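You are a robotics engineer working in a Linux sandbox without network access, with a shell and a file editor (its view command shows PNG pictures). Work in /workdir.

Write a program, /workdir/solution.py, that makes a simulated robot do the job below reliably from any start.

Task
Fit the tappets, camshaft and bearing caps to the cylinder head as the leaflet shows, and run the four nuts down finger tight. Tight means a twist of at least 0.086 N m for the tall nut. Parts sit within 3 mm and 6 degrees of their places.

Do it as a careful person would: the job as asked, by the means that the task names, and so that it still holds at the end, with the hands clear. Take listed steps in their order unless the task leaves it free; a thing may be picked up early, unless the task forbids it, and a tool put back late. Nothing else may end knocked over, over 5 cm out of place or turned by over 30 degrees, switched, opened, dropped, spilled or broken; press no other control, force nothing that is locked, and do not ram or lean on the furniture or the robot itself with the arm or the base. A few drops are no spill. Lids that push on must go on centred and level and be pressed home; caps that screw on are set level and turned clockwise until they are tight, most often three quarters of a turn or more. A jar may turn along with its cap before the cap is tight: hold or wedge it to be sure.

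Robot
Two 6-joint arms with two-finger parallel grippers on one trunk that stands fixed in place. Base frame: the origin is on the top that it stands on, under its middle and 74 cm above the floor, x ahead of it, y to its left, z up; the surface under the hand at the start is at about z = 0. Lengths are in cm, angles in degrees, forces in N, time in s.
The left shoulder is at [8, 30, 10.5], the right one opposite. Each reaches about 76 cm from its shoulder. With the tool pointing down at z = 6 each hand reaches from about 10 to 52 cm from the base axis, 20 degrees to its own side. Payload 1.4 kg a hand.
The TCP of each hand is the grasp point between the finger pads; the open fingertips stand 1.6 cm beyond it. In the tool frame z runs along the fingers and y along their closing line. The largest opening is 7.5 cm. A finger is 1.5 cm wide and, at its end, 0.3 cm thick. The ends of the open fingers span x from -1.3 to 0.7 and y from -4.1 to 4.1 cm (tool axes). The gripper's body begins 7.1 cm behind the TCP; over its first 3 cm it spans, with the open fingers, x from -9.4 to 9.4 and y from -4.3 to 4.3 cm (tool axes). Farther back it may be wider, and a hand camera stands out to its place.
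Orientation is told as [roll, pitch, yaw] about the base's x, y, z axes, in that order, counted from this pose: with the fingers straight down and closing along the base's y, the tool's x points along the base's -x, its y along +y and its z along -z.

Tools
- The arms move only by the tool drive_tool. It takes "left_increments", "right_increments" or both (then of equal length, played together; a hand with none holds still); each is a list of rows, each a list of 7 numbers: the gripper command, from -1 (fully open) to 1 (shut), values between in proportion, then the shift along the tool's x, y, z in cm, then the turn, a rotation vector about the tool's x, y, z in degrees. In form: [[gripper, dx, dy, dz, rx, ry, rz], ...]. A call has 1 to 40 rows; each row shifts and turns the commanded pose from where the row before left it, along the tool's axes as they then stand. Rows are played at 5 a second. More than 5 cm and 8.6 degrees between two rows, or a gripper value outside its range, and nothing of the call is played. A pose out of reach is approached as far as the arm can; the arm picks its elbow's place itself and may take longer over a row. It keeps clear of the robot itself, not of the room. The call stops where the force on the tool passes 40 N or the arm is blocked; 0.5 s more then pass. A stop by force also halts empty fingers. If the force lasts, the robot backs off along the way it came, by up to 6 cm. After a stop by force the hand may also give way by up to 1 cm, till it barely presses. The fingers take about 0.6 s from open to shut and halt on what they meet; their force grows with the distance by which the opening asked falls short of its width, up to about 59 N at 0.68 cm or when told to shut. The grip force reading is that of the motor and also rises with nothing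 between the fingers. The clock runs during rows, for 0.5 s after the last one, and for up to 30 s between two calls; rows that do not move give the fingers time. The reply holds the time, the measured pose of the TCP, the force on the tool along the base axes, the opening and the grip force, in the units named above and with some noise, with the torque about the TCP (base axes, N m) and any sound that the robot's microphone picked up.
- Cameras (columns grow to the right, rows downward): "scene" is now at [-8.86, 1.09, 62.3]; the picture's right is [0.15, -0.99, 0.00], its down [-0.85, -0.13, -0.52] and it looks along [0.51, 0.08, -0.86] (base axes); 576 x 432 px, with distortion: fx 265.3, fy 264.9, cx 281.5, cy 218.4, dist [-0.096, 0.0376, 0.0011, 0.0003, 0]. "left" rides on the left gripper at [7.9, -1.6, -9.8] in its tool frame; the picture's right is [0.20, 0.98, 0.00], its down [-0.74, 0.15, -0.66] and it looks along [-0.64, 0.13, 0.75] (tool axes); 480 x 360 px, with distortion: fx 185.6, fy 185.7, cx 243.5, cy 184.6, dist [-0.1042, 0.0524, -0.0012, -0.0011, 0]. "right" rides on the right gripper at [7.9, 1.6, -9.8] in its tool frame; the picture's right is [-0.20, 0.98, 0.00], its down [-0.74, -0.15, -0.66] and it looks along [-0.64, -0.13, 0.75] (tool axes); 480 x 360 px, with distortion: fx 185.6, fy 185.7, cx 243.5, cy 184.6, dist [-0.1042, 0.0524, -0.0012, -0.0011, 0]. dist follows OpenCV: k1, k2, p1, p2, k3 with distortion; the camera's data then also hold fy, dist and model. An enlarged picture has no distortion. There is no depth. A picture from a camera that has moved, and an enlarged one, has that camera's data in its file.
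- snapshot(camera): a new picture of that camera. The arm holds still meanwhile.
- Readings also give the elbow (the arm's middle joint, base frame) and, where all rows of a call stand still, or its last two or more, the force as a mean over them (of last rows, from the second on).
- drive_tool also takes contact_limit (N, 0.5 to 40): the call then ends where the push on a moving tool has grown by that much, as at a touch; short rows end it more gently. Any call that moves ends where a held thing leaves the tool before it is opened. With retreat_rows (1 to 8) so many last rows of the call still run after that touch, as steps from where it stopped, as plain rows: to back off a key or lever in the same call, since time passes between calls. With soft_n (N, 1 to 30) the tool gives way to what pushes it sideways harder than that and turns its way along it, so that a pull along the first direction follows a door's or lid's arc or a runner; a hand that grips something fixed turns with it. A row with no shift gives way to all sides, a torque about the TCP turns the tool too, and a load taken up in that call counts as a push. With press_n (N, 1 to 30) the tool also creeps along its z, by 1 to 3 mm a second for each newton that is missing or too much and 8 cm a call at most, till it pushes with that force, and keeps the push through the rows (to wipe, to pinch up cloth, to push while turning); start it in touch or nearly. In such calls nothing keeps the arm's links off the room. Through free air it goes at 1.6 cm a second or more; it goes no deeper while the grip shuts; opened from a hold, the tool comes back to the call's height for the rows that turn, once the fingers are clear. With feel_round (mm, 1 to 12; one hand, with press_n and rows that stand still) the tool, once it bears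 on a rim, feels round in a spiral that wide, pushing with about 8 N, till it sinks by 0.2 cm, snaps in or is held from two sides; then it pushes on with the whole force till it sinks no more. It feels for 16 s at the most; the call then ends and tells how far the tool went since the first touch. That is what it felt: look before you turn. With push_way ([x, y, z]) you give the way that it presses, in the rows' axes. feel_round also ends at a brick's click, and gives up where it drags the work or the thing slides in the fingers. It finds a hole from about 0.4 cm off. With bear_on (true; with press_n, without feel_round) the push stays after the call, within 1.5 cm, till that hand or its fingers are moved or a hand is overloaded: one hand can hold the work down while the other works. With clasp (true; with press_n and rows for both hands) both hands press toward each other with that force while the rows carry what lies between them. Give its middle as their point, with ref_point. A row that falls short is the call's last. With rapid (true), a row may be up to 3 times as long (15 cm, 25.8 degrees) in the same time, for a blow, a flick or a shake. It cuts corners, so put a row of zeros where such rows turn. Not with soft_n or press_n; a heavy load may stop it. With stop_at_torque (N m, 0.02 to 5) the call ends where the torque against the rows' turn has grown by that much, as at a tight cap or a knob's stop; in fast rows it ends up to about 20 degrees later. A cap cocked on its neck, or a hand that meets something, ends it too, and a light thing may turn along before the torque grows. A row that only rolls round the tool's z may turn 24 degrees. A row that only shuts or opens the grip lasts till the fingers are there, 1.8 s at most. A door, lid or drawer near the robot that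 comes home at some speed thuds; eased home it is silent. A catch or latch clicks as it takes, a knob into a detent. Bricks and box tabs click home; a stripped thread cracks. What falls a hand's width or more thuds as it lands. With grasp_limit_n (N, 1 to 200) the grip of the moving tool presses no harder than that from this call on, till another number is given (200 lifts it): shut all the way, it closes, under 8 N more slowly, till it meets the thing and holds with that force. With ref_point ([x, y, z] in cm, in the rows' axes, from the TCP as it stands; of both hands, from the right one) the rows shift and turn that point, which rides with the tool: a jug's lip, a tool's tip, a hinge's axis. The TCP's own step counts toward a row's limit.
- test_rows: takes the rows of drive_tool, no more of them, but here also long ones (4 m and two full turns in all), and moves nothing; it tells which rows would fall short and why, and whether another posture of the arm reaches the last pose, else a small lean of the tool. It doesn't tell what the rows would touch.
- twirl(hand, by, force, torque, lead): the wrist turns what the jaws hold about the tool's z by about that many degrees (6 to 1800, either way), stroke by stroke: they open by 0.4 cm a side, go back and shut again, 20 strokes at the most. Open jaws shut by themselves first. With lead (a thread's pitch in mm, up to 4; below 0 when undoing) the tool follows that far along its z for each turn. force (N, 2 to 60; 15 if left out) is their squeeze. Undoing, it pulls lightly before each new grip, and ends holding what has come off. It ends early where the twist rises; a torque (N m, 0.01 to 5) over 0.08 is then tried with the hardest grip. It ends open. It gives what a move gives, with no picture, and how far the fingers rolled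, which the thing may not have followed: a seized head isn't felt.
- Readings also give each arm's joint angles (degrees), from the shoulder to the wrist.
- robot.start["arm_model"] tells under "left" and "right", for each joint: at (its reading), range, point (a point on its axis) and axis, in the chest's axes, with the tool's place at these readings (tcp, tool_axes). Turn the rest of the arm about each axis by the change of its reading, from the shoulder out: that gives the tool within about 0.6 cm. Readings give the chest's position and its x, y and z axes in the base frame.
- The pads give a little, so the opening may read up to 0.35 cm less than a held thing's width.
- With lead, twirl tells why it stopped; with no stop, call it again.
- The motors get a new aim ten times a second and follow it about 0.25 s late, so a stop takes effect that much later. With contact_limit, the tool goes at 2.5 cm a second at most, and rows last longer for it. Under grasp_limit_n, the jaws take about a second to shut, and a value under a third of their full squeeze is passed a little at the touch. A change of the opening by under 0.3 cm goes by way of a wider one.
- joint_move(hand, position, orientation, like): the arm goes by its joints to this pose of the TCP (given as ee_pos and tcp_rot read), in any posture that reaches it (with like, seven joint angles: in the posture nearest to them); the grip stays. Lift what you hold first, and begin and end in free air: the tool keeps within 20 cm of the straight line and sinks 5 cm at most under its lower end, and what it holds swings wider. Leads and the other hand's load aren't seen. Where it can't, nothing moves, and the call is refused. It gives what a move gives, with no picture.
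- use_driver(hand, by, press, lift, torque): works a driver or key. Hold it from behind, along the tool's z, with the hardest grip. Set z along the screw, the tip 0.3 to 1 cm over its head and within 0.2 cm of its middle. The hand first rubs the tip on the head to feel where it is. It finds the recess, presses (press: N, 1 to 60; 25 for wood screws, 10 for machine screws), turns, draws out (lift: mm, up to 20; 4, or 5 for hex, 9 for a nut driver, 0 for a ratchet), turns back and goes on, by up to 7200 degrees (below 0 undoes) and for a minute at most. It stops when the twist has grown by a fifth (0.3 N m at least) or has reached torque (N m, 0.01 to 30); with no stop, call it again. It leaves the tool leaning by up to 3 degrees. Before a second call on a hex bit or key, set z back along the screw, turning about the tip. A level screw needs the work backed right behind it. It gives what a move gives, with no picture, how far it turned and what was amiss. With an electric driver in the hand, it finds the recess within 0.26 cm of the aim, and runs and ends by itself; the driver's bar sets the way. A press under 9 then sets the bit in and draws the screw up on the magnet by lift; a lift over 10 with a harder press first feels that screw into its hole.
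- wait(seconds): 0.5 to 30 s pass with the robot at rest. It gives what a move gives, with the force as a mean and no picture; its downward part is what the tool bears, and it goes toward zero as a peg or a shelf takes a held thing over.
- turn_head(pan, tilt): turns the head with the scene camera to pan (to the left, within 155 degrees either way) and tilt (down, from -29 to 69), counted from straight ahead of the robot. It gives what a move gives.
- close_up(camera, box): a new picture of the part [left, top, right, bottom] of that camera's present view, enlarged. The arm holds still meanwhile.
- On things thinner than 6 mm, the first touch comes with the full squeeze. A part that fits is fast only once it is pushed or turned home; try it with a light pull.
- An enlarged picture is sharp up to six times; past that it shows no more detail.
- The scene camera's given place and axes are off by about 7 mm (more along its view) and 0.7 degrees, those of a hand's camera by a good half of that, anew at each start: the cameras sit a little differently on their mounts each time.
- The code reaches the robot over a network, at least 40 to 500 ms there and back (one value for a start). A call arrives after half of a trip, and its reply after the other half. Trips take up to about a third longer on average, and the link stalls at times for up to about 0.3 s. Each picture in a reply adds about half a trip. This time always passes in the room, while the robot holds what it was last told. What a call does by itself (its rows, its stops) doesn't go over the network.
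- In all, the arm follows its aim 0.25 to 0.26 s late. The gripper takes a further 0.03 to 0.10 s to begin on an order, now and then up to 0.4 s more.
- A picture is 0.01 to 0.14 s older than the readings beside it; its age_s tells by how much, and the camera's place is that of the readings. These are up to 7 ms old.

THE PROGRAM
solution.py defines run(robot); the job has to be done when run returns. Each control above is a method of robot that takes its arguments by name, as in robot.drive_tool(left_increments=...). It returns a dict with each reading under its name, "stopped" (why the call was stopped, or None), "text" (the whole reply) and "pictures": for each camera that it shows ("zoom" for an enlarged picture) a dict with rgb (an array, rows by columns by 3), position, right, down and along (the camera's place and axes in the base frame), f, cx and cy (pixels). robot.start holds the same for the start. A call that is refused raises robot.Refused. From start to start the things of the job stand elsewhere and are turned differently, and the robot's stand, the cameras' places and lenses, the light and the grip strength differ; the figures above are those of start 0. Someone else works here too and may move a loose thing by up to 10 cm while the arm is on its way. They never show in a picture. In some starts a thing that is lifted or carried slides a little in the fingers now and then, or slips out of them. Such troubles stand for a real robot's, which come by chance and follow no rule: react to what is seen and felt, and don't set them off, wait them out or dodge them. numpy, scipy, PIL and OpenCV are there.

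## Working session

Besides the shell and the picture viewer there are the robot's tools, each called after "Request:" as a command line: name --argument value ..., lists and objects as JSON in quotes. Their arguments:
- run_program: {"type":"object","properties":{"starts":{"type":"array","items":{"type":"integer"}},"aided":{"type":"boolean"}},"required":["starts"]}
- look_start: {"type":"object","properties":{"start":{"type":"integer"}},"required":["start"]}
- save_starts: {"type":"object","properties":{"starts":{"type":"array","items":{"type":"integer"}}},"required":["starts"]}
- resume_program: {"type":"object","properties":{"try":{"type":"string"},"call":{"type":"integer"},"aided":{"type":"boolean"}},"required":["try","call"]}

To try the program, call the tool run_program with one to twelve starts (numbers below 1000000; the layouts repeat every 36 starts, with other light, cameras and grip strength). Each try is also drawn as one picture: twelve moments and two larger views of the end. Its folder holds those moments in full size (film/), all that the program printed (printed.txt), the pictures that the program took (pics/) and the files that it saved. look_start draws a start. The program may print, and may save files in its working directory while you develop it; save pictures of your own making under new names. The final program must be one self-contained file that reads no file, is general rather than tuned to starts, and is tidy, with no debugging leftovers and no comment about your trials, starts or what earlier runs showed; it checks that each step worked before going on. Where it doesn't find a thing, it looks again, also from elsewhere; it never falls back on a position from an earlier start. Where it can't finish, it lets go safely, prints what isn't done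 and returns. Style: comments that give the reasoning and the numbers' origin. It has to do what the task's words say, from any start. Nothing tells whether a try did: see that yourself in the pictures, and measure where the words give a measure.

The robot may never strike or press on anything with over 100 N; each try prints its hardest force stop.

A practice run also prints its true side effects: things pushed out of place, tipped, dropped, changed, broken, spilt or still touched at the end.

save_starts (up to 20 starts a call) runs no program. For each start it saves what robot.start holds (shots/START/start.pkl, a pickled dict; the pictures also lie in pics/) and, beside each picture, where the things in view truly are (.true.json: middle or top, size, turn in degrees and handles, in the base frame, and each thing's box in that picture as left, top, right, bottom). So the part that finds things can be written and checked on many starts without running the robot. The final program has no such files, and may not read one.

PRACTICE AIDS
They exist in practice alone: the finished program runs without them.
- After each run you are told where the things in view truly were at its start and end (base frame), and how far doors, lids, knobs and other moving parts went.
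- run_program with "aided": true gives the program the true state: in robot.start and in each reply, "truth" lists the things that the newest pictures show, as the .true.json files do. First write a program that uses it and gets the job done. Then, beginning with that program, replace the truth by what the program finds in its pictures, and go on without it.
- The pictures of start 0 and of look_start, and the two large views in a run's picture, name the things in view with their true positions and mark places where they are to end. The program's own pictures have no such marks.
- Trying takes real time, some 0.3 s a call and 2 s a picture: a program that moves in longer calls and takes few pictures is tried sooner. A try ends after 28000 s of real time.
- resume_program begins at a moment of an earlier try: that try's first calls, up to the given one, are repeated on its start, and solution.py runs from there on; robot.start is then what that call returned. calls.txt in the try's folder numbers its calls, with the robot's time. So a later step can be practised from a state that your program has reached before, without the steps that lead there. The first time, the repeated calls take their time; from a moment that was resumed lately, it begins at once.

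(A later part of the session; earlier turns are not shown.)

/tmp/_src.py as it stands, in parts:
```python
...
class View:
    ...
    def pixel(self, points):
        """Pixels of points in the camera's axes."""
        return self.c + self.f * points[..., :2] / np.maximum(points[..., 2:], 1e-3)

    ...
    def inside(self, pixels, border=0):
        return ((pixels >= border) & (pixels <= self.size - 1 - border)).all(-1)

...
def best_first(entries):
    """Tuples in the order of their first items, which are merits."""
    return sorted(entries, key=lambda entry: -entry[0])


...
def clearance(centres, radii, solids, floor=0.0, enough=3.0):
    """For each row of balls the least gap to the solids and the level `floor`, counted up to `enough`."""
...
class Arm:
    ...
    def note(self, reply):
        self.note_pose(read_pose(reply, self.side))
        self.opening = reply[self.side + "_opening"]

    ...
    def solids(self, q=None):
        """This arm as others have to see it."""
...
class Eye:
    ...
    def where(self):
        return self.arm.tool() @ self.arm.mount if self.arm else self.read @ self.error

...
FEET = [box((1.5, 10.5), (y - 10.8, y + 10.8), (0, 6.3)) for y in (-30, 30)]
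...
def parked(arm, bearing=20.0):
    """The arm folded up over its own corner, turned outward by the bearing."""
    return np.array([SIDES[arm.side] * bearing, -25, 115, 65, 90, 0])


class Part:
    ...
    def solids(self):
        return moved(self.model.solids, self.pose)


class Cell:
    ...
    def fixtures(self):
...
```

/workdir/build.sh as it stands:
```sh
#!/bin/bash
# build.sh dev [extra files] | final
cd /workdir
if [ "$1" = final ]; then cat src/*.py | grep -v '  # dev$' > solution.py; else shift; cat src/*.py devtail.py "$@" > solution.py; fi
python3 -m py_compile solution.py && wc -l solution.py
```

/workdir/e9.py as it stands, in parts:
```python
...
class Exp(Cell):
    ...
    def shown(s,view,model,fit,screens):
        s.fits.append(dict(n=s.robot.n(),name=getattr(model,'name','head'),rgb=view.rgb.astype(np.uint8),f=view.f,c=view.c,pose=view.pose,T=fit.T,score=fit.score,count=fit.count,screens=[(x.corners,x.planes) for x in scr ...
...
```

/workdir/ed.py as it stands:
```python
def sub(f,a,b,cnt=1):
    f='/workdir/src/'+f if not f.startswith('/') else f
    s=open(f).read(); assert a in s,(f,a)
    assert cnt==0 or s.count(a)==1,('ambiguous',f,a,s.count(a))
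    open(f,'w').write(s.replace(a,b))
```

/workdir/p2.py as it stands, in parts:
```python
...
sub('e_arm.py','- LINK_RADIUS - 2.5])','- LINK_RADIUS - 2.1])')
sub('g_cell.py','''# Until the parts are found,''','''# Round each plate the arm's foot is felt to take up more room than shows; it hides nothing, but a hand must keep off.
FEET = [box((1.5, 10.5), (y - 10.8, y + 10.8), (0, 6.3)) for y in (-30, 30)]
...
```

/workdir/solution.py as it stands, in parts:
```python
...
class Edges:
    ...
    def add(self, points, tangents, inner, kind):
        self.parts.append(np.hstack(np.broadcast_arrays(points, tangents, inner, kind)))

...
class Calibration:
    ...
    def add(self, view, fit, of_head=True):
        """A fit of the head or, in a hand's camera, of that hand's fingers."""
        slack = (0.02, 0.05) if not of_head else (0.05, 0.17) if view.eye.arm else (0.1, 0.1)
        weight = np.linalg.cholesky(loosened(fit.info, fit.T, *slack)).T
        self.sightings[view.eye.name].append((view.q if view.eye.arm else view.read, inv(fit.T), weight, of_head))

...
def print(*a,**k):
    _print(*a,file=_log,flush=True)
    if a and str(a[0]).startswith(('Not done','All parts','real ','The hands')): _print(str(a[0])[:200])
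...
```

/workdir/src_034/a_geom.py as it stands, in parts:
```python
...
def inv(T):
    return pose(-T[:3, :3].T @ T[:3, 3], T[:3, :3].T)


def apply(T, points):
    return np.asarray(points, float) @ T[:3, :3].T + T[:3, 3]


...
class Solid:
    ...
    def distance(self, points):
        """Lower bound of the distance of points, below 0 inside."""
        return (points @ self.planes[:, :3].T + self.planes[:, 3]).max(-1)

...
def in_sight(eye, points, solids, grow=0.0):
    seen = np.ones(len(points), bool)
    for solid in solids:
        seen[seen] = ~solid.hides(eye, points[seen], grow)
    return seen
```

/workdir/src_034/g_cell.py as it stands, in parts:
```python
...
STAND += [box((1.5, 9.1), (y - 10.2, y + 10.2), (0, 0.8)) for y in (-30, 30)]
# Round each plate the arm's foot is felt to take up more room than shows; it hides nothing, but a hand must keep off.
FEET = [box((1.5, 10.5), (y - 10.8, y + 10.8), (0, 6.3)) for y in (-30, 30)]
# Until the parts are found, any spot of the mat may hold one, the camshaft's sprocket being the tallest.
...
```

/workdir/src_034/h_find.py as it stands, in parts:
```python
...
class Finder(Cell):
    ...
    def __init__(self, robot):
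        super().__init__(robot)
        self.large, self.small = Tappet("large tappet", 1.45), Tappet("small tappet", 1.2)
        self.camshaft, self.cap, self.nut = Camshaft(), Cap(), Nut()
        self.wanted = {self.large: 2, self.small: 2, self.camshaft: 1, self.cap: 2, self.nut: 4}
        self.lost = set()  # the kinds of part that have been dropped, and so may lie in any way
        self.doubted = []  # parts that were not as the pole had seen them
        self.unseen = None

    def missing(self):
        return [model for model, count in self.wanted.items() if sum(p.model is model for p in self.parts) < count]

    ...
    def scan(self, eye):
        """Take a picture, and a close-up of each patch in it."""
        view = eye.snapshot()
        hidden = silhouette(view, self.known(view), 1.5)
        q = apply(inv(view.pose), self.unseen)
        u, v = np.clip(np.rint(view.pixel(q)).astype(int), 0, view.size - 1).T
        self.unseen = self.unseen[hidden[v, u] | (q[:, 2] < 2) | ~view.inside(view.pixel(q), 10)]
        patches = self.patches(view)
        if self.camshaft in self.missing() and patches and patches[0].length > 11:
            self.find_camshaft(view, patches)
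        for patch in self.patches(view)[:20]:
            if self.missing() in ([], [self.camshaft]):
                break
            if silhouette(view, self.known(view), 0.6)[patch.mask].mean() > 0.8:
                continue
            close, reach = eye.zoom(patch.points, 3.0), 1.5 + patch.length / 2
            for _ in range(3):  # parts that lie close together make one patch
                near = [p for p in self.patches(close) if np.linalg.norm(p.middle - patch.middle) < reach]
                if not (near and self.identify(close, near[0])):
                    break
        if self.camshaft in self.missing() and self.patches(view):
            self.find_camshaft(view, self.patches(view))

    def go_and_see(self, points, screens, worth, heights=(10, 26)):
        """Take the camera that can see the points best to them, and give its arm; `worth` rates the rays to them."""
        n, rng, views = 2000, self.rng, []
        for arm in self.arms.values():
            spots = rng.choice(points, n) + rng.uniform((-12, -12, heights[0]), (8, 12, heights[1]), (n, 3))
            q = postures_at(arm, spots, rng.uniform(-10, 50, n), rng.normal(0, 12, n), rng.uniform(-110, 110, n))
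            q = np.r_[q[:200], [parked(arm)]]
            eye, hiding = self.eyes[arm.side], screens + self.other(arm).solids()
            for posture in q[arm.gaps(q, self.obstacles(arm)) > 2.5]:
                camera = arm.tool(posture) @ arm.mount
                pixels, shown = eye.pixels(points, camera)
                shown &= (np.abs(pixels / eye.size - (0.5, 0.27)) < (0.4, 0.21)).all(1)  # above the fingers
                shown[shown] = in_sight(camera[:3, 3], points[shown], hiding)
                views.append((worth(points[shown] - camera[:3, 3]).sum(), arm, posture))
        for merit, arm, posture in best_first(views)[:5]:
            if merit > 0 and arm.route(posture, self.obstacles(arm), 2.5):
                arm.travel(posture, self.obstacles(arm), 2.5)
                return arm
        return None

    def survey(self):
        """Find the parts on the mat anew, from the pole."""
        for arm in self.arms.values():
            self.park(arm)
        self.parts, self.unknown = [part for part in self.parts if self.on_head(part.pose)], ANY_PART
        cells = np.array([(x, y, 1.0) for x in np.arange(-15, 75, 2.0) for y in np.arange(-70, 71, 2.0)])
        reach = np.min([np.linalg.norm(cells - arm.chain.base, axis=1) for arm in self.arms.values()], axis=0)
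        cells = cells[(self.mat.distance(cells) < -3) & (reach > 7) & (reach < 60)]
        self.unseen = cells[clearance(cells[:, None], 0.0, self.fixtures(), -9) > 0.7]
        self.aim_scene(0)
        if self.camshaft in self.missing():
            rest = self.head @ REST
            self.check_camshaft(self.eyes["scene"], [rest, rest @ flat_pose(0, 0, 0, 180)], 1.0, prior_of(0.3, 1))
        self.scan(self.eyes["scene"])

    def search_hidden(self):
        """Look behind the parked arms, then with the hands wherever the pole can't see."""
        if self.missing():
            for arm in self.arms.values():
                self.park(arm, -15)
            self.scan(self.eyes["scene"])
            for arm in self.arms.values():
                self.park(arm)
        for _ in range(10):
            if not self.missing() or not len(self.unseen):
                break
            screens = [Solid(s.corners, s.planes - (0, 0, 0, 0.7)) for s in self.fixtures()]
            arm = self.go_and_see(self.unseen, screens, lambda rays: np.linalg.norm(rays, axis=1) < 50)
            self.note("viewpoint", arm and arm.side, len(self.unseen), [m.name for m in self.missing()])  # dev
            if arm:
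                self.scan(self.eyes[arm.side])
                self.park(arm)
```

```bash
cd /workdir && sed -n 95,169p src/a_geom.py; cat > p4.py <<'E'
from ed import sub
sub('h_find.py','''        self.unseen = None
''','''        self.cells = self.odds = None  # spots on the mat, and how likely each still is to hide a part
''')
sub('h_find.py','''        q = apply(inv(view.pose), self.unseen)
''','''        q = apply(inv(view.pose), self.cells)
''')
sub('h_find.py','''        self.unseen = self.unseen[hidden[v, u] | (q[:, 2] < 2) | ~view.inside(view.pixel(q), 10)]
''','''        # A spot that stays hidden counts for less each time, or the search would never get past it.
        self.odds[(q[:, 2] > 2) & view.inside(view.pixel(q), 10)] *= 0.6 * hidden[v, u][(q[:, 2] > 2) & view.inside(view.pixel(q), 10)]
''')
sub('h_find.py','''        self.odds[(q[:, 2] > 2) & view.inside(view.pixel(q), 10)] *= 0.6 * hidden[v, u][(q[:, 2] > 2) & view.inside(view.pixel(q), 10)]
''','''        self.odds *= np.where((q[:, 2] > 2) & view.inside(view.pixel(q), 10), 0.6 * hidden[v, u], 1)
''')
sub('h_find.py','''        cells = cells[(self.mat.distance(cells) < -3) & (reach > 7) & (reach < 60)]
        self.unseen = cells[clearance(cells[:, None], 0.0, self.fixtures(), -9) > 0.7]
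''','''        self.cells = cells[(self.mat.distance(cells) < -3) & (reach > 6) & (reach < 60)]
        self.odds = (clearance(self.cells[:, None], 0.0, self.fixtures() + FEET, -9).clip(0) / 3) ** 3
''')
sub('h_find.py','''            if not self.missing() or not len(self.unseen):
''','''            if not self.missing() or not self.odds.any():
''')
sub('h_find.py','''            arm = self.go_and_see(self.unseen, screens, lambda rays: np.linalg.norm(rays, axis=1) < 50)
            self.note("viewpoint", arm and arm.side, len(self.unseen), [m.name for m in self.missing()])  # dev
''','''            spots = self.rng.choice(self.cells, 300, p=self.odds / self.odds.sum())
            arm = self.go_and_see(spots, screens, lambda rays: np.linalg.norm(rays, axis=1) < 60)
            self.note("viewpoint", arm and arm.side, float(self.odds.sum()), [m.name for m in self.missing()])  # dev
''')
sub('h_find.py','''                shown[shown] = in_sight(camera[:3, 3], points[shown], hiding)
''','''                shown[shown] = in_sight(camera[:3, 3], points[shown], hiding)
                shown[shown] = in_sight(camera[:3, 3], points[shown], arm.solids(posture)[:3], 1.0)
''')
E
python3 p4.py; (python3 t72.py 034_119_82 0 4 > /tmp/a.txt 2>&1 & python3 t72.py 034_119_82 4 4; wait; cat /tmp/a.txt)
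```

```text
def adjoint(T):
    """Takes a nudge in the axes of T to the same nudge in the axes that T is given in."""
    A = np.zeros((6, 6))
    A[:3, :3] = A[3:, 3:] = T[:3, :3]
    A[:3, 3:] = np.cross(T[:3, 3], T[:3, :3].T).T
    return A


def prior_at(T, shift, degrees, point=(0, 0, 0)):
    """A prior for nudges of T, told for one of the model's points and in the axes that T is given in."""
    A = adjoint(pose(-T[:3, :3] @ point, T[:3, :3]))
    return A.T @ prior_of(shift, degrees) @ A


# ---------------------------------------------------------------- convex solids

class Solid:
    """A convex body as the planes that bound it; it hides edges and stands in the hand's way."""

    def __init__(self, corners, planes=None):
        self.corners = np.asarray(corners, float)
        if planes is None:
            planes = np.unique(np.round(ConvexHull(self.corners).equations, 4), axis=0)
        self.planes = planes
        self.middle = self.corners.mean(0)
        self.radius = np.linalg.norm(self.corners - self.middle, axis=1).max()

    def moved(self, T):
        normals = self.planes[:, :3] @ T[:3, :3].T
        return Solid(apply(T, self.corners), np.c_[normals, self.planes[:, 3] - normals @ T[:3, 3]])

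    def distance(self, points):
        """Lower bound of the distance of points, below 0 inside."""
        return (points @ self.planes[:, :3].T + self.planes[:, 3]).max(-1)

    def hides(self, eye, points, grow=0.0):
        """Which of the points lie behind the solid, seen from the eye."""
        rate = (points - eye) @ self.planes[:, :3].T
        room = grow - (self.planes[:, :3] @ eye + self.planes[:, 3])
        t = room / np.where(np.abs(rate) < 1e-9, 1e-9, rate)
        enter = np.where(rate < -1e-9, t, -np.inf).max(1)
        leave = np.where(rate >= -1e-9, t, np.inf).min(1)
        return (enter < leave) & (enter < 1) & (leave > 0)


def box(xs, ys, zs):
    return Solid(list(itertools.product(xs, ys, zs)))


def ring_points(centre, radius, n, axis=Z, phase=0.0):
    u = X if abs(axis[0]) < 0.5 else Y
    a = phase + np.arange(n) * 2 * np.pi / n
    return np.asarray(centre, float) + radius * (np.outer(np.cos(a), u) + np.outer(np.sin(a), np.cross(axis, u)))


def drum(a, b, radius, n=16):
    axis = unit(np.subtract(b, a))
    return Solid(np.r_[ring_points(a, radius, n, axis), ring_points(b, radius, n, axis)])


def moved(solids, T):
    return [s.moved(T) for s in solids]


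def corners_of(solids):
    return np.concatenate([s.corners for s in solids])


def in_sight(eye, points, solids, grow=0.0):
    seen = np.ones(len(points), bool)
    for solid in solids:
        seen[seen] = ~solid.hides(eye, points[seen], grow)
    return seen
4 [ 3  4  3  3 99  6  1  0  8 -1  9] 20s
5 [ 4  5  4  1  1  2  1  0  3 -1  8] 18s
6 [ 3  2  3  9 99  2  1  0 99 -1  7] 20s
7 [ 1 99  1  1  1  3  5  0  4 -1 10] 18s
0 [ 1  6  1  1  9  2  1  0  3 -1 99] 19s
1 [ 2  1  2  3 10  4  2  0  5 -1  8] 20s
2 [ 3  2  3  3  5  7  1  0  6 -1  9] 19s
3 [ 7  2  7 99 99 99  1  0 99 -1 10] 20s
```

```bash
cd /workdir && cat > p5.py <<'E'
from ed import sub
sub('h_find.py','''            q = np.r_[q[:200], [parked(arm)]]
''','''            q = np.r_[q[:500], [parked(arm)]]
''')
sub('h_find.py','''                shown[shown] = in_sight(camera[:3, 3], points[shown], hiding)
                shown[shown] = in_sight(camera[:3, 3], points[shown], arm.solids(posture)[:3], 1.0)
                views.append((worth(points[shown] - camera[:3, 3]).sum(), arm, posture))
        for merit, arm, posture in best_first(views)[:5]:
''','''                seen = points[shown][in_sight(camera[:3, 3], points[shown], hiding)]
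                views.append((worth(seen - camera[:3, 3]).sum(), arm, posture, camera[:3, 3], seen))
        # The arm's own foot and links hide things too, which is slow to reckon, so only for the best views.
        views = [(worth(seen[in_sight(at, seen, arm.solids(posture)[:3], 1.2)] - at).sum(), arm, posture)
                 for _, arm, posture, at, seen in best_first(views)[:100]]
        for merit, arm, posture in best_first(views)[:5]:
''')
E
python3 p5.py; (python3 t72.py 034_119_82 0 6 > /tmp/a.txt 2>&1 & python3 t72.py 034_119_82 6 6; wait; cat /tmp/a.txt); grep -n "def best_first" -A4 src/*.py
```

```text
6 [ 3  5  3  3 99 99  1  0 99 -1 99] 20s
7 [ 1  2  1  1  1  2  8  0  3 -1 99] 19s
8 [ 2  1  2  2  4  8  2  0  5 -1 10] 19s
9 [ 1  2  1  1  4 99  4  0  6 -1  8] 18s
10 [ 3  4  3  3  7  2  1  0 99 -1  6] 19s
11 [ 2  1  2  2 99  5  4  0  3 -1  7] 19s
0 [ 1  2  1  1  8  2  1  0  3 -1  7] 19s
1 [ 5  1  3  5  7  6  2  0  4 -1  7] 19s
2 [ 1  2  1  1 99  4  5  0  3 -1  7] 18s
3 [ 3  2  3 10 10  2  1  0  4 -1  9] 19s
4 [ 3  2  3  3 99 99  1  0 99 -1  8] 19s
5 [ 1  2  1  1 99  7  3  0 99 -1  8] 18s
src/b_vision.py:181:def best_first(entries):
src/b_vision.py-182-    """Tuples in the order of their first items, which are merits."""
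src/b_vision.py-183-    return sorted(entries, key=lambda entry: -entry[0])
src/b_vision.py-184-
src/b_vision.py-185-
```

```bash
cd /workdir && python3 - <<'E'
from ed import sub
sub('h_find.py','''        for _ in range(10):
            if not self.missing() or not self.odds.any():''','''        for _ in range(14):
            if not self.missing() or not self.odds.any():''')
E
sed -n '175,215p' runs/034_start119/dev.txt | cut -c1-220; grep -n "^9[2-9][0-9] \|^ *9[3-9][0-9] \|Setback" runs/034_start119/dev.txt | sed -n 1,70p | cut -c1-200
```

```text
      cap [ 41.55 -20.29   0.83] yaw 173 tilt 0 (array([-0.15,  0.01, -0.07]), -7.0, 0)
      nut [ 21.73  40.64   0.71] yaw 96 tilt 0 (array([ 0.03,  0.04,  0.01]), -24.0, 0)
      nut [  3.62  17.44   0.73] yaw 129 tilt 0 (array([ 0.02,  0.14,  0.03]), -171.0, 0)
      nut [15.92 -8.67  0.73] yaw 135 tilt 0 (array([-0.08,  0.03,  0.03]), 15.0, 0)
      nut [43.44 -9.22  0.68] yaw 130 tilt 0 (array([-0.16, -0.02, -0.02]), 70.0, 0)
      small tappet [ 15.02  33.01   1.09] yaw 90 tilt 0 (array([-0.08,  0.11, -0.21]), -130.0, 0)
344 t412 move small tappet left 5.49 [15.01 33.01 -0.21] the small tappet at 9.6 cm lean 8.00 [ 44.00 -25.00 148.00  61.00  95.00 -26.00] [-34.00   8.00 105.00  68.00  98.00 -59.00] 
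   347 !! ["left hand out of reach, approached as far as the arm can: row 8 (row 8: the arm would meet the robot's body; short by 0.3 cm and 1.0 degrees)"]
Setback: the left arm was stopped on its way.
347 t416 TROUBLE at ['step', 'fit_next', 'bring', 'pick', 'travel'] [('left', array([ 15.29,  33.38,   6.69])), ('right', array([ 25.93, -36.99,  16.23]))] 
   349 !! ["left hand out of reach, approached as far as the arm can: row 1 (row 1: the arm would meet the robot's body; short by 0.4 cm and 1.0 degrees)"]
353 t421 move small tappet left 6.88 [15.01 33.01 -0.21] the small tappet at 9.6 cm lean 8.00 [ 38.00 -23.00 147.00  60.00  94.00 -18.00] [-34.00   8.00 105.00  68.00  98.00 -59.00] 
     357 left sees small tappet  0.90 140 [-0.26 -0.05  0.28] [ 0.79  0.73 -0.16]
     357 left sees small tappet flipped 0.25 0.74 102 
   358 stage err [-0.27 -0.28 -0.18] [-0.10  0.92 -0.00] F [-1.00  4.00  4.00] op 3.98 0.1
     359 left sees small tappet  0.93 140 [ 0.03  0.04 -0.05] [ 0.13  0.06 -0.09]
     359 left sees small tappet flipped 0.53 0.73 102 
   360 stage err [-0.09 -0.16 -0.24] [-0.01  1.01  0.27] F [-1.00 -1.00  3.00] op 3.98 0.2
   361 shut err [-0.11 -0.17 -0.26] [-0.09  1.19  0.42] F [-0.00  0.00  3.00] op 2.26 60.0
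   362 lifted  F [ 0.00 -2.00 -2.00] op 2.26 59.6
     363 left sees small tappet held 0.93 93 [-0.05  0.04  0.02] [ 0.27  0.07  0.01]
     366 left sees small tappet held 0.91 93 [-0.02 -0.00  0.02] [-0.02  0.21 -0.00]
     367 left sees Head  0.71 239 [-0.32 -0.01 -0.07] [ 0.21  0.59 -0.11]
     369 left sees Head  0.76 218 [-0.26 -0.08 -0.07] [ 0.16  0.45 -0.23]
   373 hover err [-0.11 -0.06  0.11] [ 0.04 -0.01  0.26] F [-0.00  0.00  1.00] op 2.26 60.0
   374 peck err [-0.09 -0.07 -0.69] [-0.15  0.07  0.20] F [ 2.00  1.00  4.00] op 2.26 60.3
   374 seat err [-0.09 -0.07 -0.14] [-0.15  0.07  0.20] F [ 2.00  1.00  4.00] op 2.26 60.3
     377 left sees Head  0.70 265 [-0.37 -0.05 -0.03] [ 0.23  0.53 -0.29]
     378 left sees small tappet  0.75 138 [-0.07  0.01 -0.01] [-0.02  0.39  0.01]
378 t450    seat off [-0.04  0.02 -0.10] [-0.02  0.39  0.00] [('small b', [26.0, 9.9, 7.3], -159.0, 0)]
381 t454 move camshaft left 4.79 [ 43.62  17.34   1.77] the camshaft lean 19.65 [ -19.00   33.00   83.00   70.00   80.00 -109.00] [-61.00   6.00 101.00  50.00  91.00  35.00] 
     385 left sees camshaft  0.81 303 [ 0.28 -0.11 -0.13] [-0.24 -0.77 -0.21]
   386 stage err [-0.40 -0.13 -0.11] [-0.18  0.64  0.27] F [-7.00  2.00  0.00] op 3.36 0.1
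     387 left sees camshaft  0.77 256 [-0.06  0.03 -0.01] [ 0.03 -0.00 -0.09]
   388 stage err [-0.05 -0.13 -0.04] [-0.01  0.65  0.17] F [-5.00  1.00  2.00] op 3.36 0.1
   389 shut err [-0.09 -0.12 -0.18] [-0.21  0.56  0.21] F [-1.00  0.00  2.00] op 1.73 60.2
   390 lifted  F [-0.00 -1.00 -8.00] op 1.73 59.7
     391 left sees camshaft held 0.76 169 [ 0.01  0.01  0.02] [-0.03  1.19  0.12]
     394 left sees camshaft held 0.79 170 [-0.00  0.01  0.00] [-0.03 -0.22  0.03]
     395 left sees Head  0.69 151 [ 0.19 -0.03  0.02] [-0.08 -0.11  0.08]
     397 left sees Head  0.81 121 [ 0.20  0.02  0.04] [-0.04 -0.09  0.14]
126:Setback: a small tappet is not to be found.
183:Setback: the left arm was stopped on its way.
449:922 t1531    nut [ 0.01 -0.02 -0.84] 46.95 0.30 [('tall nu', [28.8, 6.3, 12.5], 17.0, 0)]
451:     930 right sees Head  0.90 46 [-0.07 -0.04  0.04] [-0.00  0.03  0.03]
452:     931 right sees nut  0.97 76 [ 0.04 -0.00 -0.01] [ 0.24  0.25 -2.94]
453:931 t1545    nut [ 0.00  0.02 -0.82] 44.00 0.34 [('tall nu', [28.8, 6.3, 12.5], 14.0, 0)]
454:931 t1545    turned 2.94 
455:936 t1553 move nut left 5.23 [  3.62  17.44   0.03] the nut at -2.8, -6.0 cm lean 15.00 [-95.00  -1.00 134.00  58.00  95.00 -10.00] [ -54.00   15.00   86.00   70.00  105.00 -110.00] 
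456:     940 left sees nut  0.21 59 [ 1.42 -1.85  0.07] [ 0.02  0.01  0.08]
457:Setback: a nut is not where it should be.
458:940 t1559 TROUBLE at ['step', 'fit_next', 'bring', 'pick', 'locate'] [('left', array([  3.67,  17.19,   5.85])), ('right', array([ 26.11, -37.05,  16.15]))] 
459:     948 scene sees nut rank 0 merit 0.86 covered 1.00 0.93 94 
460:948 t1569 survey: missing [] head [ 26.00   0.28] -0.07 cpu 92.20 
462:949 t1569 move nut left 5.05 [-4.08 18.14  0.04] the nut at -2.8, -6.0 cm lean 22.00 [-140.00  -32.00  150.00   44.00   74.00  -43.00] [-66.00  15.00  82.00  58.00  89.00  -1.00] 
463:     953 left sees nut  0.91 94 [-0.46 -0.21  0.45] [-0.12  0.47  1.04]
464:   954 stage err [-0.01  0.13 -0.20] [-0.42  0.38  0.21] F [-1.00  1.00  3.00] op 3.34 0.1
465:     955 left sees nut  0.97 94 [-0.04  0.01  0.03] [ 0.07  0.58 -0.90]
466:   956 stage err [-0.05 -0.05 -0.08] [-0.07  0.06  0.04] F [-3.00  0.00  1.00] op 3.34 0.0
467:   957 shut err [ 0.00 -0.04 -0.11] [-0.06 -0.09  0.00] F [ 1.00 -0.00  1.00] op 1.61 60.3
468:   958 lifted  F [ 1.00 -0.00 -4.00] op 1.61 59.9
469:     959 left sees nut held 0.98 50 [ 0.02  0.01  0.03] [-0.17 -0.10 -0.02]
470:     962 left sees nut held 0.92 50 [-0.03 -0.00  0.02] [ 0.06  0.24  0.10]
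471:     963 left sees Head  0.70 83 [ 0.01 -0.05  0.00] [-0.12  0.12  0.18]
472:     965 left sees Head  0.73 74 [ 0.04 -0.15 -0.06] [-0.45  0.01  0.25]
473:   969 hover err [-0.12 -0.04  0.03] [ 0.13 -0.06  0.20] F [ 3.00 -5.00  3.00] op 1.61 59.6
474:   972 peck err [-0.08  0.01 -0.36] [ 0.15 -1.35  0.08] F [ 3.00 -7.00  8.00] op 1.61 59.8
475:   974 seat err [-0.08  0.02  0.13] [ 0.18 -1.75  0.05] F [ 1.00 -3.00  8.00] op 1.61 60.4
476:     977 left sees Head  0.75 71 [-0.02 -0.16 -0.11] [-0.38  0.03  0.20]
477:     978 left sees nut  0.87 94 [-0.07  0.01  0.08] [-0.25  0.55  0.11]
478:978 t1606    seat off [-0.01  0.01  0.03] [-0.25  0.55  0.00] [('tall nu', [23.2, -5.7, 13.3], -150.0, 0)]
479:978 t1606 stroke 4.33 left 120 [-72.83  20.72  74.01  72.78  62.67 -66.19] 
480:     982 left sees Head  0.81 115 [ 0.03 -0.08  0.08] [-0.08 -0.02  0.10]
481:     983 left sees nut  0.92 94 [-0.00 -0.02 -0.00] [-0.52 -0.13 -0.20]
482:983 t1611    nut [-0.00  0.01  0.02] -60.09 0.87 [('tall nu', [23.2, -5.7, 13.3], -150.0, 0)]
483:   986 grip err [-0.09 -0.02 -0.18] [ 0.15  0.13 -0.35] F [ 1.00 -3.00  0.00] op 1.68 9.1
484:   990 grip err [-0.04 -0.03 -0.11] [-0.05 -0.22 -0.27] F [ 0.00  5.00  0.00] op 1.66 10.2
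485:   994 grip err [-0.06  0.00 -0.04] [-0.01 -0.11 -0.06] F [ 1.00  5.00 -1.00] op 1.63 15.1
486:   998 grip err [ 0.00 -0.02 -0.00] [ 0.00 -0.31 -0.09] F [-0.00  4.00 -1.00] op 1.66 12.7
```

```bash
cd /workdir && for s in 117 120; do grep -A45 "Setback" runs/034_start$s/dev.txt | grep -v "sees" | head -40| cut -c1-220; echo; done; grep -h "proved\|turned" runs/034*/dev.txt | awk '{print $2,$3,$4}' | grep -o "proved [-0-9.]*\|turned [-0-9.]*" | sort -k1,1 -k2,2n | awk '{a[$1]=a[$1]" "$2} END{for(k in a) print k,a[k]}'
```

```text
Setback: a part slipped out of the fingers.
120 t134 TROUBLE at ['step', 'fit_next', 'bring', 'insert', 'travel', 'glide', 'drive'] [('left', array([ 40.45,   8.72,  14.24])), ('right', array([ 26.14, -37.01,  16.55]))] 
140 t146 survey: missing [] head [ 26.15   0.29] 0.11 cpu 42.12 
      camshaft [ 39.09   0.36   3.59] yaw 90 tilt 1 (array([ 0.09, -0.24, -0.11]), -90.0, 0)
      cap [ 26.96  30.88   0.85] yaw 176 tilt 0 (array([ 0.06,  0.08, -0.05]), -5.0, 0)
      cap [ 12.62 -13.05   0.82] yaw -50 tilt 0 (array([ 0.12, -0.05, -0.08]), 130.0, 0)

Setback: a part slipped out of the fingers.
285 t285 TROUBLE at ['step', 'fit_next', 'bring', 'insert', 'travel', 'glide', 'drive'] [('left', array([ 25.96,  37.19,  16.80])), ('right', array([ 21.12,   4.27,  15.05]))] 
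299 t297 survey: missing [] head [ 31.00   5.26] 0.15 cpu 34.30 
      cap [ 16.54   4.30   0.83] yaw 152 tilt 0 (array([-0.06, -0.10, -0.07]), -28.0, 0)
      nut [ 30.21  27.61   0.71] yaw 130 tilt 0 (array([-0.09, -0.09,  0.01]), -169.0, 0)
      nut [ 32.57  38.97   0.70] yaw 140 tilt 0 (array([-0.13, -0.03, -0.00]), -158.0, 0)
      nut [ 48.97 -11.21   0.70] yaw 75 tilt 0 (array([-0.13, -0.01, -0.00]), 73.0, 0)
      nut [ 45.33 -23.18   0.71] yaw 100 tilt 0 (array([-0.07,  0.02,  0.01]), 39.0, 0)
300 t297 move cap right 4.99 [16.54  4.30 -0.07] the cap at -6.0 cm lean 15.00 [  73.00   22.00  100.00   42.00   95.00    8.00] [  48.00   25.00   72.00   71.00  103.00   45.00] 
   305 stage err [-0.01 -0.23 -0.04] [-0.01  0.40  0.15] F [ 1.00  2.00  2.00] op 3.81 0.0
   307 stage err [-0.16 -0.15 -0.14] [-0.29  0.59 -0.07] F [-1.00 -4.00  1.00] op 3.81 0.1
   308 shut err [-0.14 -0.15 -0.17] [-0.24  0.50 -0.06] F [-1.00 -1.00  3.00] op 2.14 59.1
   309 lifted  F [-2.00 -4.00 -4.00] op 2.14 58.9
   318 hover err [-0.02  0.03 -0.18] [ 0.21  0.26 -0.31] F [ 1.00  3.00  1.00] op 2.14 58.5
   320 peck err [ 0.09  0.03 -0.60] [-0.44 -0.39 -0.06] F [ 2.00  3.00  2.00] op 2.14 58.7
   321 seat err [ 0.09  0.06  0.12] [-0.32 -0.22 -0.09] F [ 4.00  6.00  5.00] op 2.14 59.6
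325 t330    seat off [ 0.01 -0.05  0.05] [-0.15  0.37 -0.03] [('bearing', [31.0, -0.8, 10.9], -90.0, 0)]
329 t334 move nut right 4.31 [ 45.33 -23.18   0.01] the nut at -2.8, -6.0 cm lean 15.00 [11.00 26.00 95.00 43.00 92.00 -2.00] [54.00 16.00 79.00 68.00 90.00 -9.00] 
   334 stage err [-0.18 -0.11  0.03] [ 0.01 -0.10 -0.20] F [ 0.00 -1.00  2.00] op 3.34 0.1
   336 stage err [-0.08  0.09  0.03] [-0.02  0.12 -0.20] F [-0.00 -0.00  2.00] op 3.34 0.1
   337 shut err [-0.11  0.08 -0.08] [ 0.02  0.02 -0.20] F [ 1.00  0.00  3.00] op 1.62 59.1
   338 lifted  F [-2.00 -0.00 -2.00] op 1.62 58.9

turned  -0.87 -0.63 -0.62 -0.08 -0.01 0.05 0.05 0.08 0.11 0.19 0.26 0.30 0.38 0.46 0.47 0.49 0.56 0.74 0.74 0.86 1.03 1.06 1.26 1.29 1.60 1.63 2.25 2.76 2.79 2.82 2.86 2.91 2.94 2.97 3.14 3.34 3.37 3.50 3.55 3.61 4.75 4.76 4.77 4.92 5.50 5.77 6.14 6.18
proved  0.13 0.14 0.14 0.14 0.14 0.14 0.15 0.15 0.15 0.15 0.15 0.15 0.15 0.15 0.15 0.15 0.15 0.15 0.15 0.16 0.16 0.16 0.16 0.16 0.16 0.17 0.17 0.17 0.17 0.17 0.17 0.17 0.17 0.17 0.17 0.17 0.17 0.18 0.18 0.18 0.18 0.18 0.18 0.18 0.18 0.19 0.20 0.20
```

```bash
cd /workdir && python3 - <<'E'
from ed import sub
sub('g_cell.py','''# Round each plate the arm's foot is felt to take up more room than shows; it hides nothing, but a hand must keep off.
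''','''# The arms' feet as measured by touch. They hide no more than their plates do, but a hand has to keep off them.
''')
E
./build.sh final; awk 'length>120' solution.py; grep -n "dev\b\|self.note(\"\|self.say\|self.shown" solution.py; cat > unused.py <<'E'
import ast,collections,re
src=open('solution.py').read(); t=ast.parse(src)
uses=collections.Counter()
for n in ast.walk(t):
    if isinstance(n,ast.Name) and isinstance(n.ctx,ast.Load): uses[n.id]+=1
    if isinstance(n,ast.Attribute) and isinstance(n.ctx,ast.Load): uses[n.attr]+=1
defs=set()
for n in ast.walk(t):
    if isinstance(n,(ast.FunctionDef,ast.ClassDef)): defs.add(n.name)
    if isinstance(n,ast.Name) and isinstance(n.ctx,ast.Store): defs.add(n.id)
    if isinstance(n,ast.Attribute) and isinstance(n.ctx,ast.Store): defs.add(n.attr)
    if isinstance(n,ast.alias): defs.add(n.asname or n.name)
print('unused',[d for d in defs if not uses[d] and not d.startswith('_')])
for f in ast.walk(t):
    if isinstance(f,ast.FunctionDef):
        loads={n.id for n in ast.walk(f) if isinstance(n,ast.Name) and isinstance(n.ctx,ast.Load)}
        st={n.id for n in ast.walk(f) if isinstance(n,ast.Name) and isinstance(n.ctx,ast.Store)}|{a.arg for a in f.args.args}
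        u=[s for s in st-loads if s not in('_','self')]
        if u: print(f.name,f.lineno,u)
E
python3 unused.py; sed -n 1,95p solution.py
```

```text
2752 solution.py
unused ['run']
righting 620 ['T']
righting 651 ['T']
edges 764 ['eye']
"""Fits the valve gear to the cylinder head in the leaflet's order: large tappets, small tappets, camshaft, caps, nuts.

The arms' readings are off by millimetres and degrees, and the parts go in with less than a millimetre to spare. So
each thing has a model whose edges are fitted to pictures, the joints' errors are first solved from views of the head,
and before a part goes in, that part and its seat are seen in the same hand camera, where the remaining errors cancel.
Each step is checked by sight. After a setback the hands are emptied, lost parts looked for, and the step redone.

Lengths are in cm, angles in degrees unless told otherwise, forces in N.
"""
import copy
import itertools
import re

import cv2
import numpy as np
from scipy.ndimage import grey_dilation
from scipy.optimize import linear_sum_assignment
from scipy.spatial import ConvexHull
from scipy.spatial.transform import Rotation

X, Y, Z = np.eye(3)


# ---------------------------------------------------------------- poses (4 x 4, cm)

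def unit(v):
    v = np.asarray(v, float)
    return v / np.maximum(np.linalg.norm(v, axis=-1, keepdims=True), 1e-12)


def turn(vector):
    """Rotation matrix of a rotation vector in radians."""
    return cv2.Rodrigues(np.asarray(vector, float))[0]


def turn_of(R):
    return Rotation.from_matrix(R).as_rotvec()


def about(axis, degrees):
    return turn(unit(axis) * np.radians(degrees))


def pose(p=(0, 0, 0), R=None):
    T = np.eye(4)
    T[:3, 3] = p
    if R is not None:
        T[:3, :3] = R
    return T


def flat_pose(x, y, z, yaw):
    return pose((x, y, z), about(Z, yaw))


def up(T, height):
    return pose(height * Z) @ T


def inv(T):
    return pose(-T[:3, :3].T @ T[:3, 3], T[:3, :3].T)


def apply(T, points):
    return np.asarray(points, float) @ T[:3, :3].T + T[:3, 3]


def nudge(T, d):
    """T shifted by d[:3] and turned by d[3:], both in its own axes."""
    return T @ pose(d[:3], turn(d[3:]))


def gap(A, B):
    """The nudge that takes A to B."""
    D = inv(A) @ B
    return np.r_[D[:3, 3], turn_of(D[:3, :3])]


def angle_between(a, b):
    return float(np.degrees(np.arccos(np.clip(unit(a) @ unit(b), -1, 1))))


def yaw_of(v):
    return float(np.degrees(np.arctan2(v[1], v[0])))


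def wrap(angle, period=360.0):
    return (angle + period / 2) % period - period / 2


def prior_of(shift, degrees):
    """Information matrix of a pose known to so many cm and degrees (each one number or three)."""
    sd = np.r_[np.ones(3) * shift, np.ones(3) * np.radians(degrees)]
    return np.diag(1 / sd ** 2)
```

```bash
cd /workdir && cat src/b_vision.py
```

```text
# ---------------------------------------------------------------- pictures and edge fitting

class View:
    """An undistorted picture. `read` is the camera's pose as the robot tells it."""

    def __init__(self, picture):
        self.rgb = np.asarray(picture["rgb"], np.float32)
        self.f, self.c = float(picture["f"]), np.array([picture["cx"], picture["cy"]], float)
        self.c -= 0.5  # cx and cy count from the corner of the first pixel
        if "dist" in picture:
            lens = np.array([[self.f, 0, self.c[0]], [0, picture["fy"], self.c[1]], [0, 0, 1]])
            ideal = np.array([[self.f, 0, self.c[0]], [0, self.f, self.c[1]], [0, 0, 1]])
            self.rgb = cv2.undistort(self.rgb, lens, np.asarray(picture["dist"], float), None, ideal)
        axes = np.array([picture["right"], picture["down"], picture["along"]], float).T
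        self.read = pose(picture["position"], Rotation.from_matrix(axes).as_matrix())
        self.size = np.array(self.rgb.shape[1::-1])
        self._soft = {}

    def soft(self, sigma):
        if sigma not in self._soft:
            self._soft[sigma] = cv2.GaussianBlur(self.rgb, (0, 0), sigma)
        return self._soft[sigma]

    def pixel(self, points):
        """Pixels of points in the camera's axes."""
        return self.c + self.f * points[..., :2] / np.maximum(points[..., 2:], 1e-3)

    def ray(self, pixels):
        pixels = np.asarray(pixels, float)
        return np.concatenate([(pixels - self.c) / self.f, np.ones(pixels.shape[:-1] + (1,))], -1)

    def inside(self, pixels, border=0):
        return ((pixels >= border) & (pixels <= self.size - 1 - border)).all(-1)

    def colours(self, pixels, sigma=0.7):
        flat = pixels.reshape(-1, pixels.shape[-2], 2).astype(np.float32)
        got = cv2.remap(self.soft(sigma), flat, None, cv2.INTER_LINEAR, borderMode=cv2.BORDER_REPLICATE)
        return got.reshape(pixels.shape[:-1] + (3,))


# What is expected across an edge, as weights on the relative change of red, green and blue toward
# its inner side. Relative changes are the same under any brightness and colour cast.
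ANY = np.zeros(3)
BRIGHT = np.ones(3) / 3
DARK = -BRIGHT
RED = np.array([0.6, -0.6, 0.0])
BRASS = np.array([0.7, 0.0, -0.7])
NOT_GREEN = np.array([1.0, -1.6, 0.6])


class Edges:
    """Sample points on the edges of a model: place, direction, inner side and expected change."""

    def __init__(self):
        self.parts = []

    def add(self, points, tangents, inner, kind):
        self.parts.append(np.hstack(np.broadcast_arrays(points, tangents, inner, kind)))

    def line(self, a, b, inner, kind, step):
        a, b = np.asarray(a, float), np.asarray(b, float)
        n = max(1, int(np.linalg.norm(b - a) / step))
        self.add(a + np.outer((np.arange(n) + 0.5) / n, b - a), unit(b - a), inner, kind)

    def circle(self, centre, radius, kind, n, axis=Z, keep=None):
        """`keep` picks samples by their outward direction."""
        out = ring_points((0, 0, 0), 1.0, n, axis, 0.1)
        if keep is not None:
            out = out[keep(out)]
        self.add(np.asarray(centre) + radius * out, np.cross(axis, out), -out, kind)

    def flanks(self, a, b, radius, eye, kind, step):
        """The two outlines of a cylinder from a to b."""
        a, b = np.asarray(a, float), np.asarray(b, float)
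        axis = unit(b - a)
        toward = (eye - a) - axis * ((eye - a) @ axis)
        cos = min(radius / max(np.linalg.norm(toward), 1e-6), 1.0)
        for side in (-1, 1):
            out = cos * unit(toward) + side * np.sqrt(1 - cos ** 2) * np.cross(axis, unit(toward))
            self.line(a + radius * out, b + radius * out, -out, kind, step)

    def prism(self, outline, z0, z1, eye, outer, crease, step, trim=0.08):
        """An upright prism over a counter-clockwise outline: `outer` on its contour, `crease` inside it."""
        corners = np.c_[np.asarray(outline, float), np.zeros(len(outline))]
        along = unit(np.roll(corners, -1, 0) - corners)
        out = np.cross(along, Z)
        seen = ((eye - corners) * out).sum(1) > 0
        for i, a in enumerate(corners):
            a0, b0 = a + trim * along[i], corners[(i + 1) % len(corners)] - trim * along[i]
            for z, face_seen, inward in ((z1, eye[2] > z1, -Z), (z0, eye[2] < z0, Z)):
                if face_seen != seen[i]:
                    self.line(a0 + z * Z, b0 + z * Z, -out[i] if face_seen else inward, outer, step)
                elif face_seen and crease is not None:
                    self.line(a0 + z * Z, b0 + z * Z, -out[i], crease, step)
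            if seen[i] != seen[i - 1] and z1 - z0 > 4 * trim:
                self.line(a + (z0 + trim) * Z, a + (z1 - trim) * Z, along[i] if seen[i] else -along[i - 1], outer, step)

    def drop(self, unwanted):
        self.parts = [part[~unwanted(part[:, :3])] for part in self.parts]

    def arrays(self):
        return np.hsplit(np.concatenate(self.parts), 4)


class Sampled:
    """The edge samples of a model that a view shows, for the model at T in the camera's axes."""

    def __init__(self, view, model, T, screens):
        eye = inv(T)[:3, 3]
        points, tangents, inner, kinds = model.edges(eye).arrays()
        q = apply(T, points)
        keep = (q[:, 2] > 2) & view.inside(view.pixel(q), 3)
        # A sample lies on its own body, so that body is shrunk a little; other things are grown.
        for solid in model.solids:
            keep[keep] = ~solid.hides(eye, points[keep], -0.06)
        for solid in screens:
            keep[keep] = ~solid.hides(np.zeros(3), q[keep], 0.1)
        self.points, self.kinds, q = points[keep], kinds[keep], q[keep]
        self.pixels = view.pixel(q)
        self.along = unit(view.pixel(q + 0.01 * tangents[keep] @ T[:3, :3].T) - self.pixels)
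        across = self.along[:, ::-1] * [1, -1]
        inward = view.pixel(q + 0.01 * inner[keep] @ T[:3, :3].T) - self.pixels
        self.normals = across * np.where((across * inward).sum(1) < 0, -1, 1)[:, None]
        # How far each sample moves across its edge, in pixels, for a nudge of the model.
        g = view.f / q[:, 2:] * np.c_[self.normals, -(self.normals * q[:, :2]).sum(1) / q[:, 2]] @ T[:3, :3]
        self.jacobian = np.c_[g, np.cross(self.points, g)]


def strength(change, kinds):
    """0 to 1: how well relative colour changes match what is expected; 4 % a pixel counts half."""
    signed = np.maximum((change * kinds).sum(-1), 0)
    s = np.where(np.abs(kinds).sum(-1) > 0, signed, np.sqrt((change ** 2).mean(-1)))
    return s / (s + 0.04)


def find_edges(view, s, reach):
    """For each sample the offset across its edge (px) of the likeliest edge within reach, and its strength."""
    step = max(0.5, reach / 10)
    sigma = 0.7 if step < 0.8 else 1.2 if step < 1.6 else 2.0
    offsets = np.arange(-np.ceil(reach / step) - 4, np.ceil(reach / step) + 5) * step
    grid = s.pixels[:, None] + offsets[None, :, None] * s.normals[:, None]
    colour = sum(view.colours(grid + k * s.along[:, None], sigma) for k in (-1.2, 0, 1.2)) / 3
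    # Dividing by a wide mean, not by the pixel itself, keeps the edge from creeping to its dark side.
    level = cv2.blur(colour, (9, 1), borderType=cv2.BORDER_REPLICATE) + 20
    slope = np.gradient(colour, step, axis=1)
    match = strength(slope / level * (sigma / 0.7) ** 0.5, s.kinds[:, None])
    peak = np.zeros_like(match, bool)
    peak[:, 3:-3] = (match[:, 3:-3] >= match[:, 2:-4]) & (match[:, 3:-3] > match[:, 4:-2])
    merit = np.where(peak, match ** 2 * np.exp(-2 * (offsets / reach) ** 2), 0)
    rows, best = np.arange(len(merit)), merit.argmax(1).clip(3, len(offsets) - 4)
    found = np.where(merit[rows, best] > 0, match[rows, best], 0)
    # The place itself is the peak of the plain slope, taken along the colour change that was found.
    plain = (slope * unit(slope[rows, best])[:, None]).sum(-1)
    for _ in range(2):
        best += np.stack([plain[rows, best + k] for k in (-1, 0, 1)]).argmax(0) - 1
    a, b, c = (plain[rows, best + k] for k in (-1, 0, 1))
    return offsets[best] + step * np.clip(0.5 * (a - c) / np.minimum(a - 2 * b + c, -1e-6), -0.5, 0.5), found


class Fit:
    """A model's pose T in the camera's axes, with what the picture alone tells of it (info)."""

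    def __init__(self, T, info=np.zeros((6, 6)), hits=np.zeros(0), normals=np.zeros((0, 2))):
        self.T, self.info, self.count = T, info, len(hits)
        self.score = float(np.mean(hits)) if self.count else 0.0  # the share of its edges that the picture bears out
        self.merit = self.score * self.count / (self.count + 8)  # a few samples may match by chance
        # Any straight edge matches one side of a half hidden part: a new find needs 15 samples that run across that.
        self.proof = self.merit * min(1.0, np.linalg.eigvalsh(normals.T * hits @ normals)[0] / 15)

    def lead(self, other):
        """By how much it beats a fit that shows other edges. Each sample counts for what it gains over chance."""
        return ((self.score - 0.42) * self.count - (other.score - 0.42) * other.count) / max(self.count, other.count, 1)


def best_of(fits):
    return max(fits, key=lambda fit: fit.merit)


def best_first(entries):
    """Tuples in the order of their first items, which are merits."""
    return sorted(entries, key=lambda entry: -entry[0])


def fit_edges(view, model, T, prior, reach=6.0, screens=(), expected=None):
    """Pull the model onto the picture's edges, searching ever less widely.

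    The prior holds it to `expected` (T if None); screens are solids in the camera's axes that hide it.
    """
    expected = T if expected is None else expected
    reaches = [2.5, 2.5]
    while reaches[0] < reach:
        reaches.insert(0, reaches[0] * 1.5)
    for width in reaches:
        s = Sampled(view, model, T, screens)
        if len(s.points) < 8:
            return Fit(T)
        offset, found = find_edges(view, s, width)
        scale, d, pull = 0.3 * width, np.zeros(6), gap(T, expected)
        for _ in range(5):
            near = 1 / (1 + ((offset - s.jacobian @ d) / scale) ** 2)
            # Neighbouring samples share their errors, so each counts as if it were 1 px off.
            w = found ** 2 * near ** 2 / max(1.0, scale) ** 2
            info = s.jacobian.T @ (w[:, None] * s.jacobian)
            d = np.linalg.solve(info + prior, s.jacobian.T @ (w * offset) + prior @ pull)
        T = nudge(T, d)
    hits = np.clip(found / 0.5, 0, 1) * np.exp(-0.5 * ((offset - s.jacobian @ d) / 1.0) ** 2)
    return Fit(T, info, hits, s.normals)


def best_shifts(view, model, T, reach, screens=(), count=1):
    """The shifts in the picture (px), within reach, that lay the model's edges best on the picture's."""
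    s = Sampled(view, model, T, screens)
    if len(s.points) < 8:
        return [(0.0, np.zeros(2))]
    pick = slice(None, None, 1 + len(s.points) // 300)
    step = 2 if reach < 30 else 3 if reach < 70 else int(reach / 20)
    image = view.soft(0.6 * step)
    level = view.soft(4.0) + 20
    gx, gy = np.gradient(image, axis=1) / level, np.gradient(image, axis=0) / level
    axis = np.arange(-int(reach // step), int(reach // step) + 1) * step
    shifts = np.stack(np.meshgrid(axis, axis), -1).reshape(-1, 2)
    at = np.rint(s.pixels[pick][:, None] + shifts).astype(int)
    ok = view.inside(at)
    u, v = np.clip(at, 0, view.size - 1).transpose(2, 0, 1)
    n = s.normals[pick][:, None, None]
    across = gx[v, u] * n[..., 0] + gy[v, u] * n[..., 1]
    lengthwise = gy[v, u] * n[..., 0] - gx[v, u] * n[..., 1]
    aligned = (across ** 2).sum(-1) / ((across ** 2 + lengthwise ** 2).sum(-1) + 1e-9)
    score = (strength(1.5 * across, s.kinds[pick][:, None]) * aligned ** 2 * ok).mean(0)
    best = []
    for _ in range(count):
        i = score.argmax()
        best.append((float(score[i]), shifts[i].astype(float)))
        score[np.linalg.norm(shifts - shifts[i], axis=1) < 3 * step] = 0
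    return best


def swung(view, T, shift, point=(0, 0, 0)):
    """T as it would be if the camera were turned so that the model's point moves by shift pixels."""
    q = apply(T, point)
    a, b = unit(q), unit(view.ray(view.pixel(q) + shift))
    return pose(R=turn(np.cross(a, b))) @ T


def search(view, model, guesses, prior, reach, screens=(), tries=4, point=(0, 0, 0), thorough=False):
    """The best fit from any of the guessed poses (camera's axes), each moved by up to `reach` cm.

    The prior may be a function of the guess.
    """
    starts = []
    for T in guesses:
        pixels = reach * view.f / np.linalg.norm(apply(T, point))
        for score, shift in best_shifts(view, model, T, pixels, screens, 2):
            starts.append((score, swung(view, T, shift, point), T))
    fits = []
    for _, T, guess in best_first(starts)[:tries]:
        held = prior(guess) if callable(prior) else prior
        fits.append((fit_edges(view, model, T, held, 8.0, screens, guess), held, guess))
    fit, held, guess = max(fits, key=lambda entry: entry[0].merit)
    return polish(view, model, fit, held, screens, guess) if thorough else fit


def polish(view, model, fit, prior, screens, expected):
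    """Rims that lie close together can trap a fit: start it again a little nearer, farther and tilted."""
    for _ in range(2):
        middle, first = apply(fit.T, model.middle), fit
        front = middle - unit(middle)
        starts = [pose(share * middle) for share in (-0.025, 0.025)]
        starts += [pose(front, about(axis, 5)) @ pose(-front) for axis in (X, -X, Y, -Y)]
        fits = [fit_edges(view, model, start @ fit.T, prior, 3.0, screens, expected) for start in starts]
        fit = best_of([fit] + fits)
        if fit.merit < first.merit + 0.02:
            break
    return fit
```

```bash
cd /workdir && ./build.sh final && mkdir -p src_035 && cp src/*.py src_035/ && md5sum solution.py
```

```text
2752 solution.py
ee38a0e5639d92240a0a0287dd8aaf31  solution.py
```

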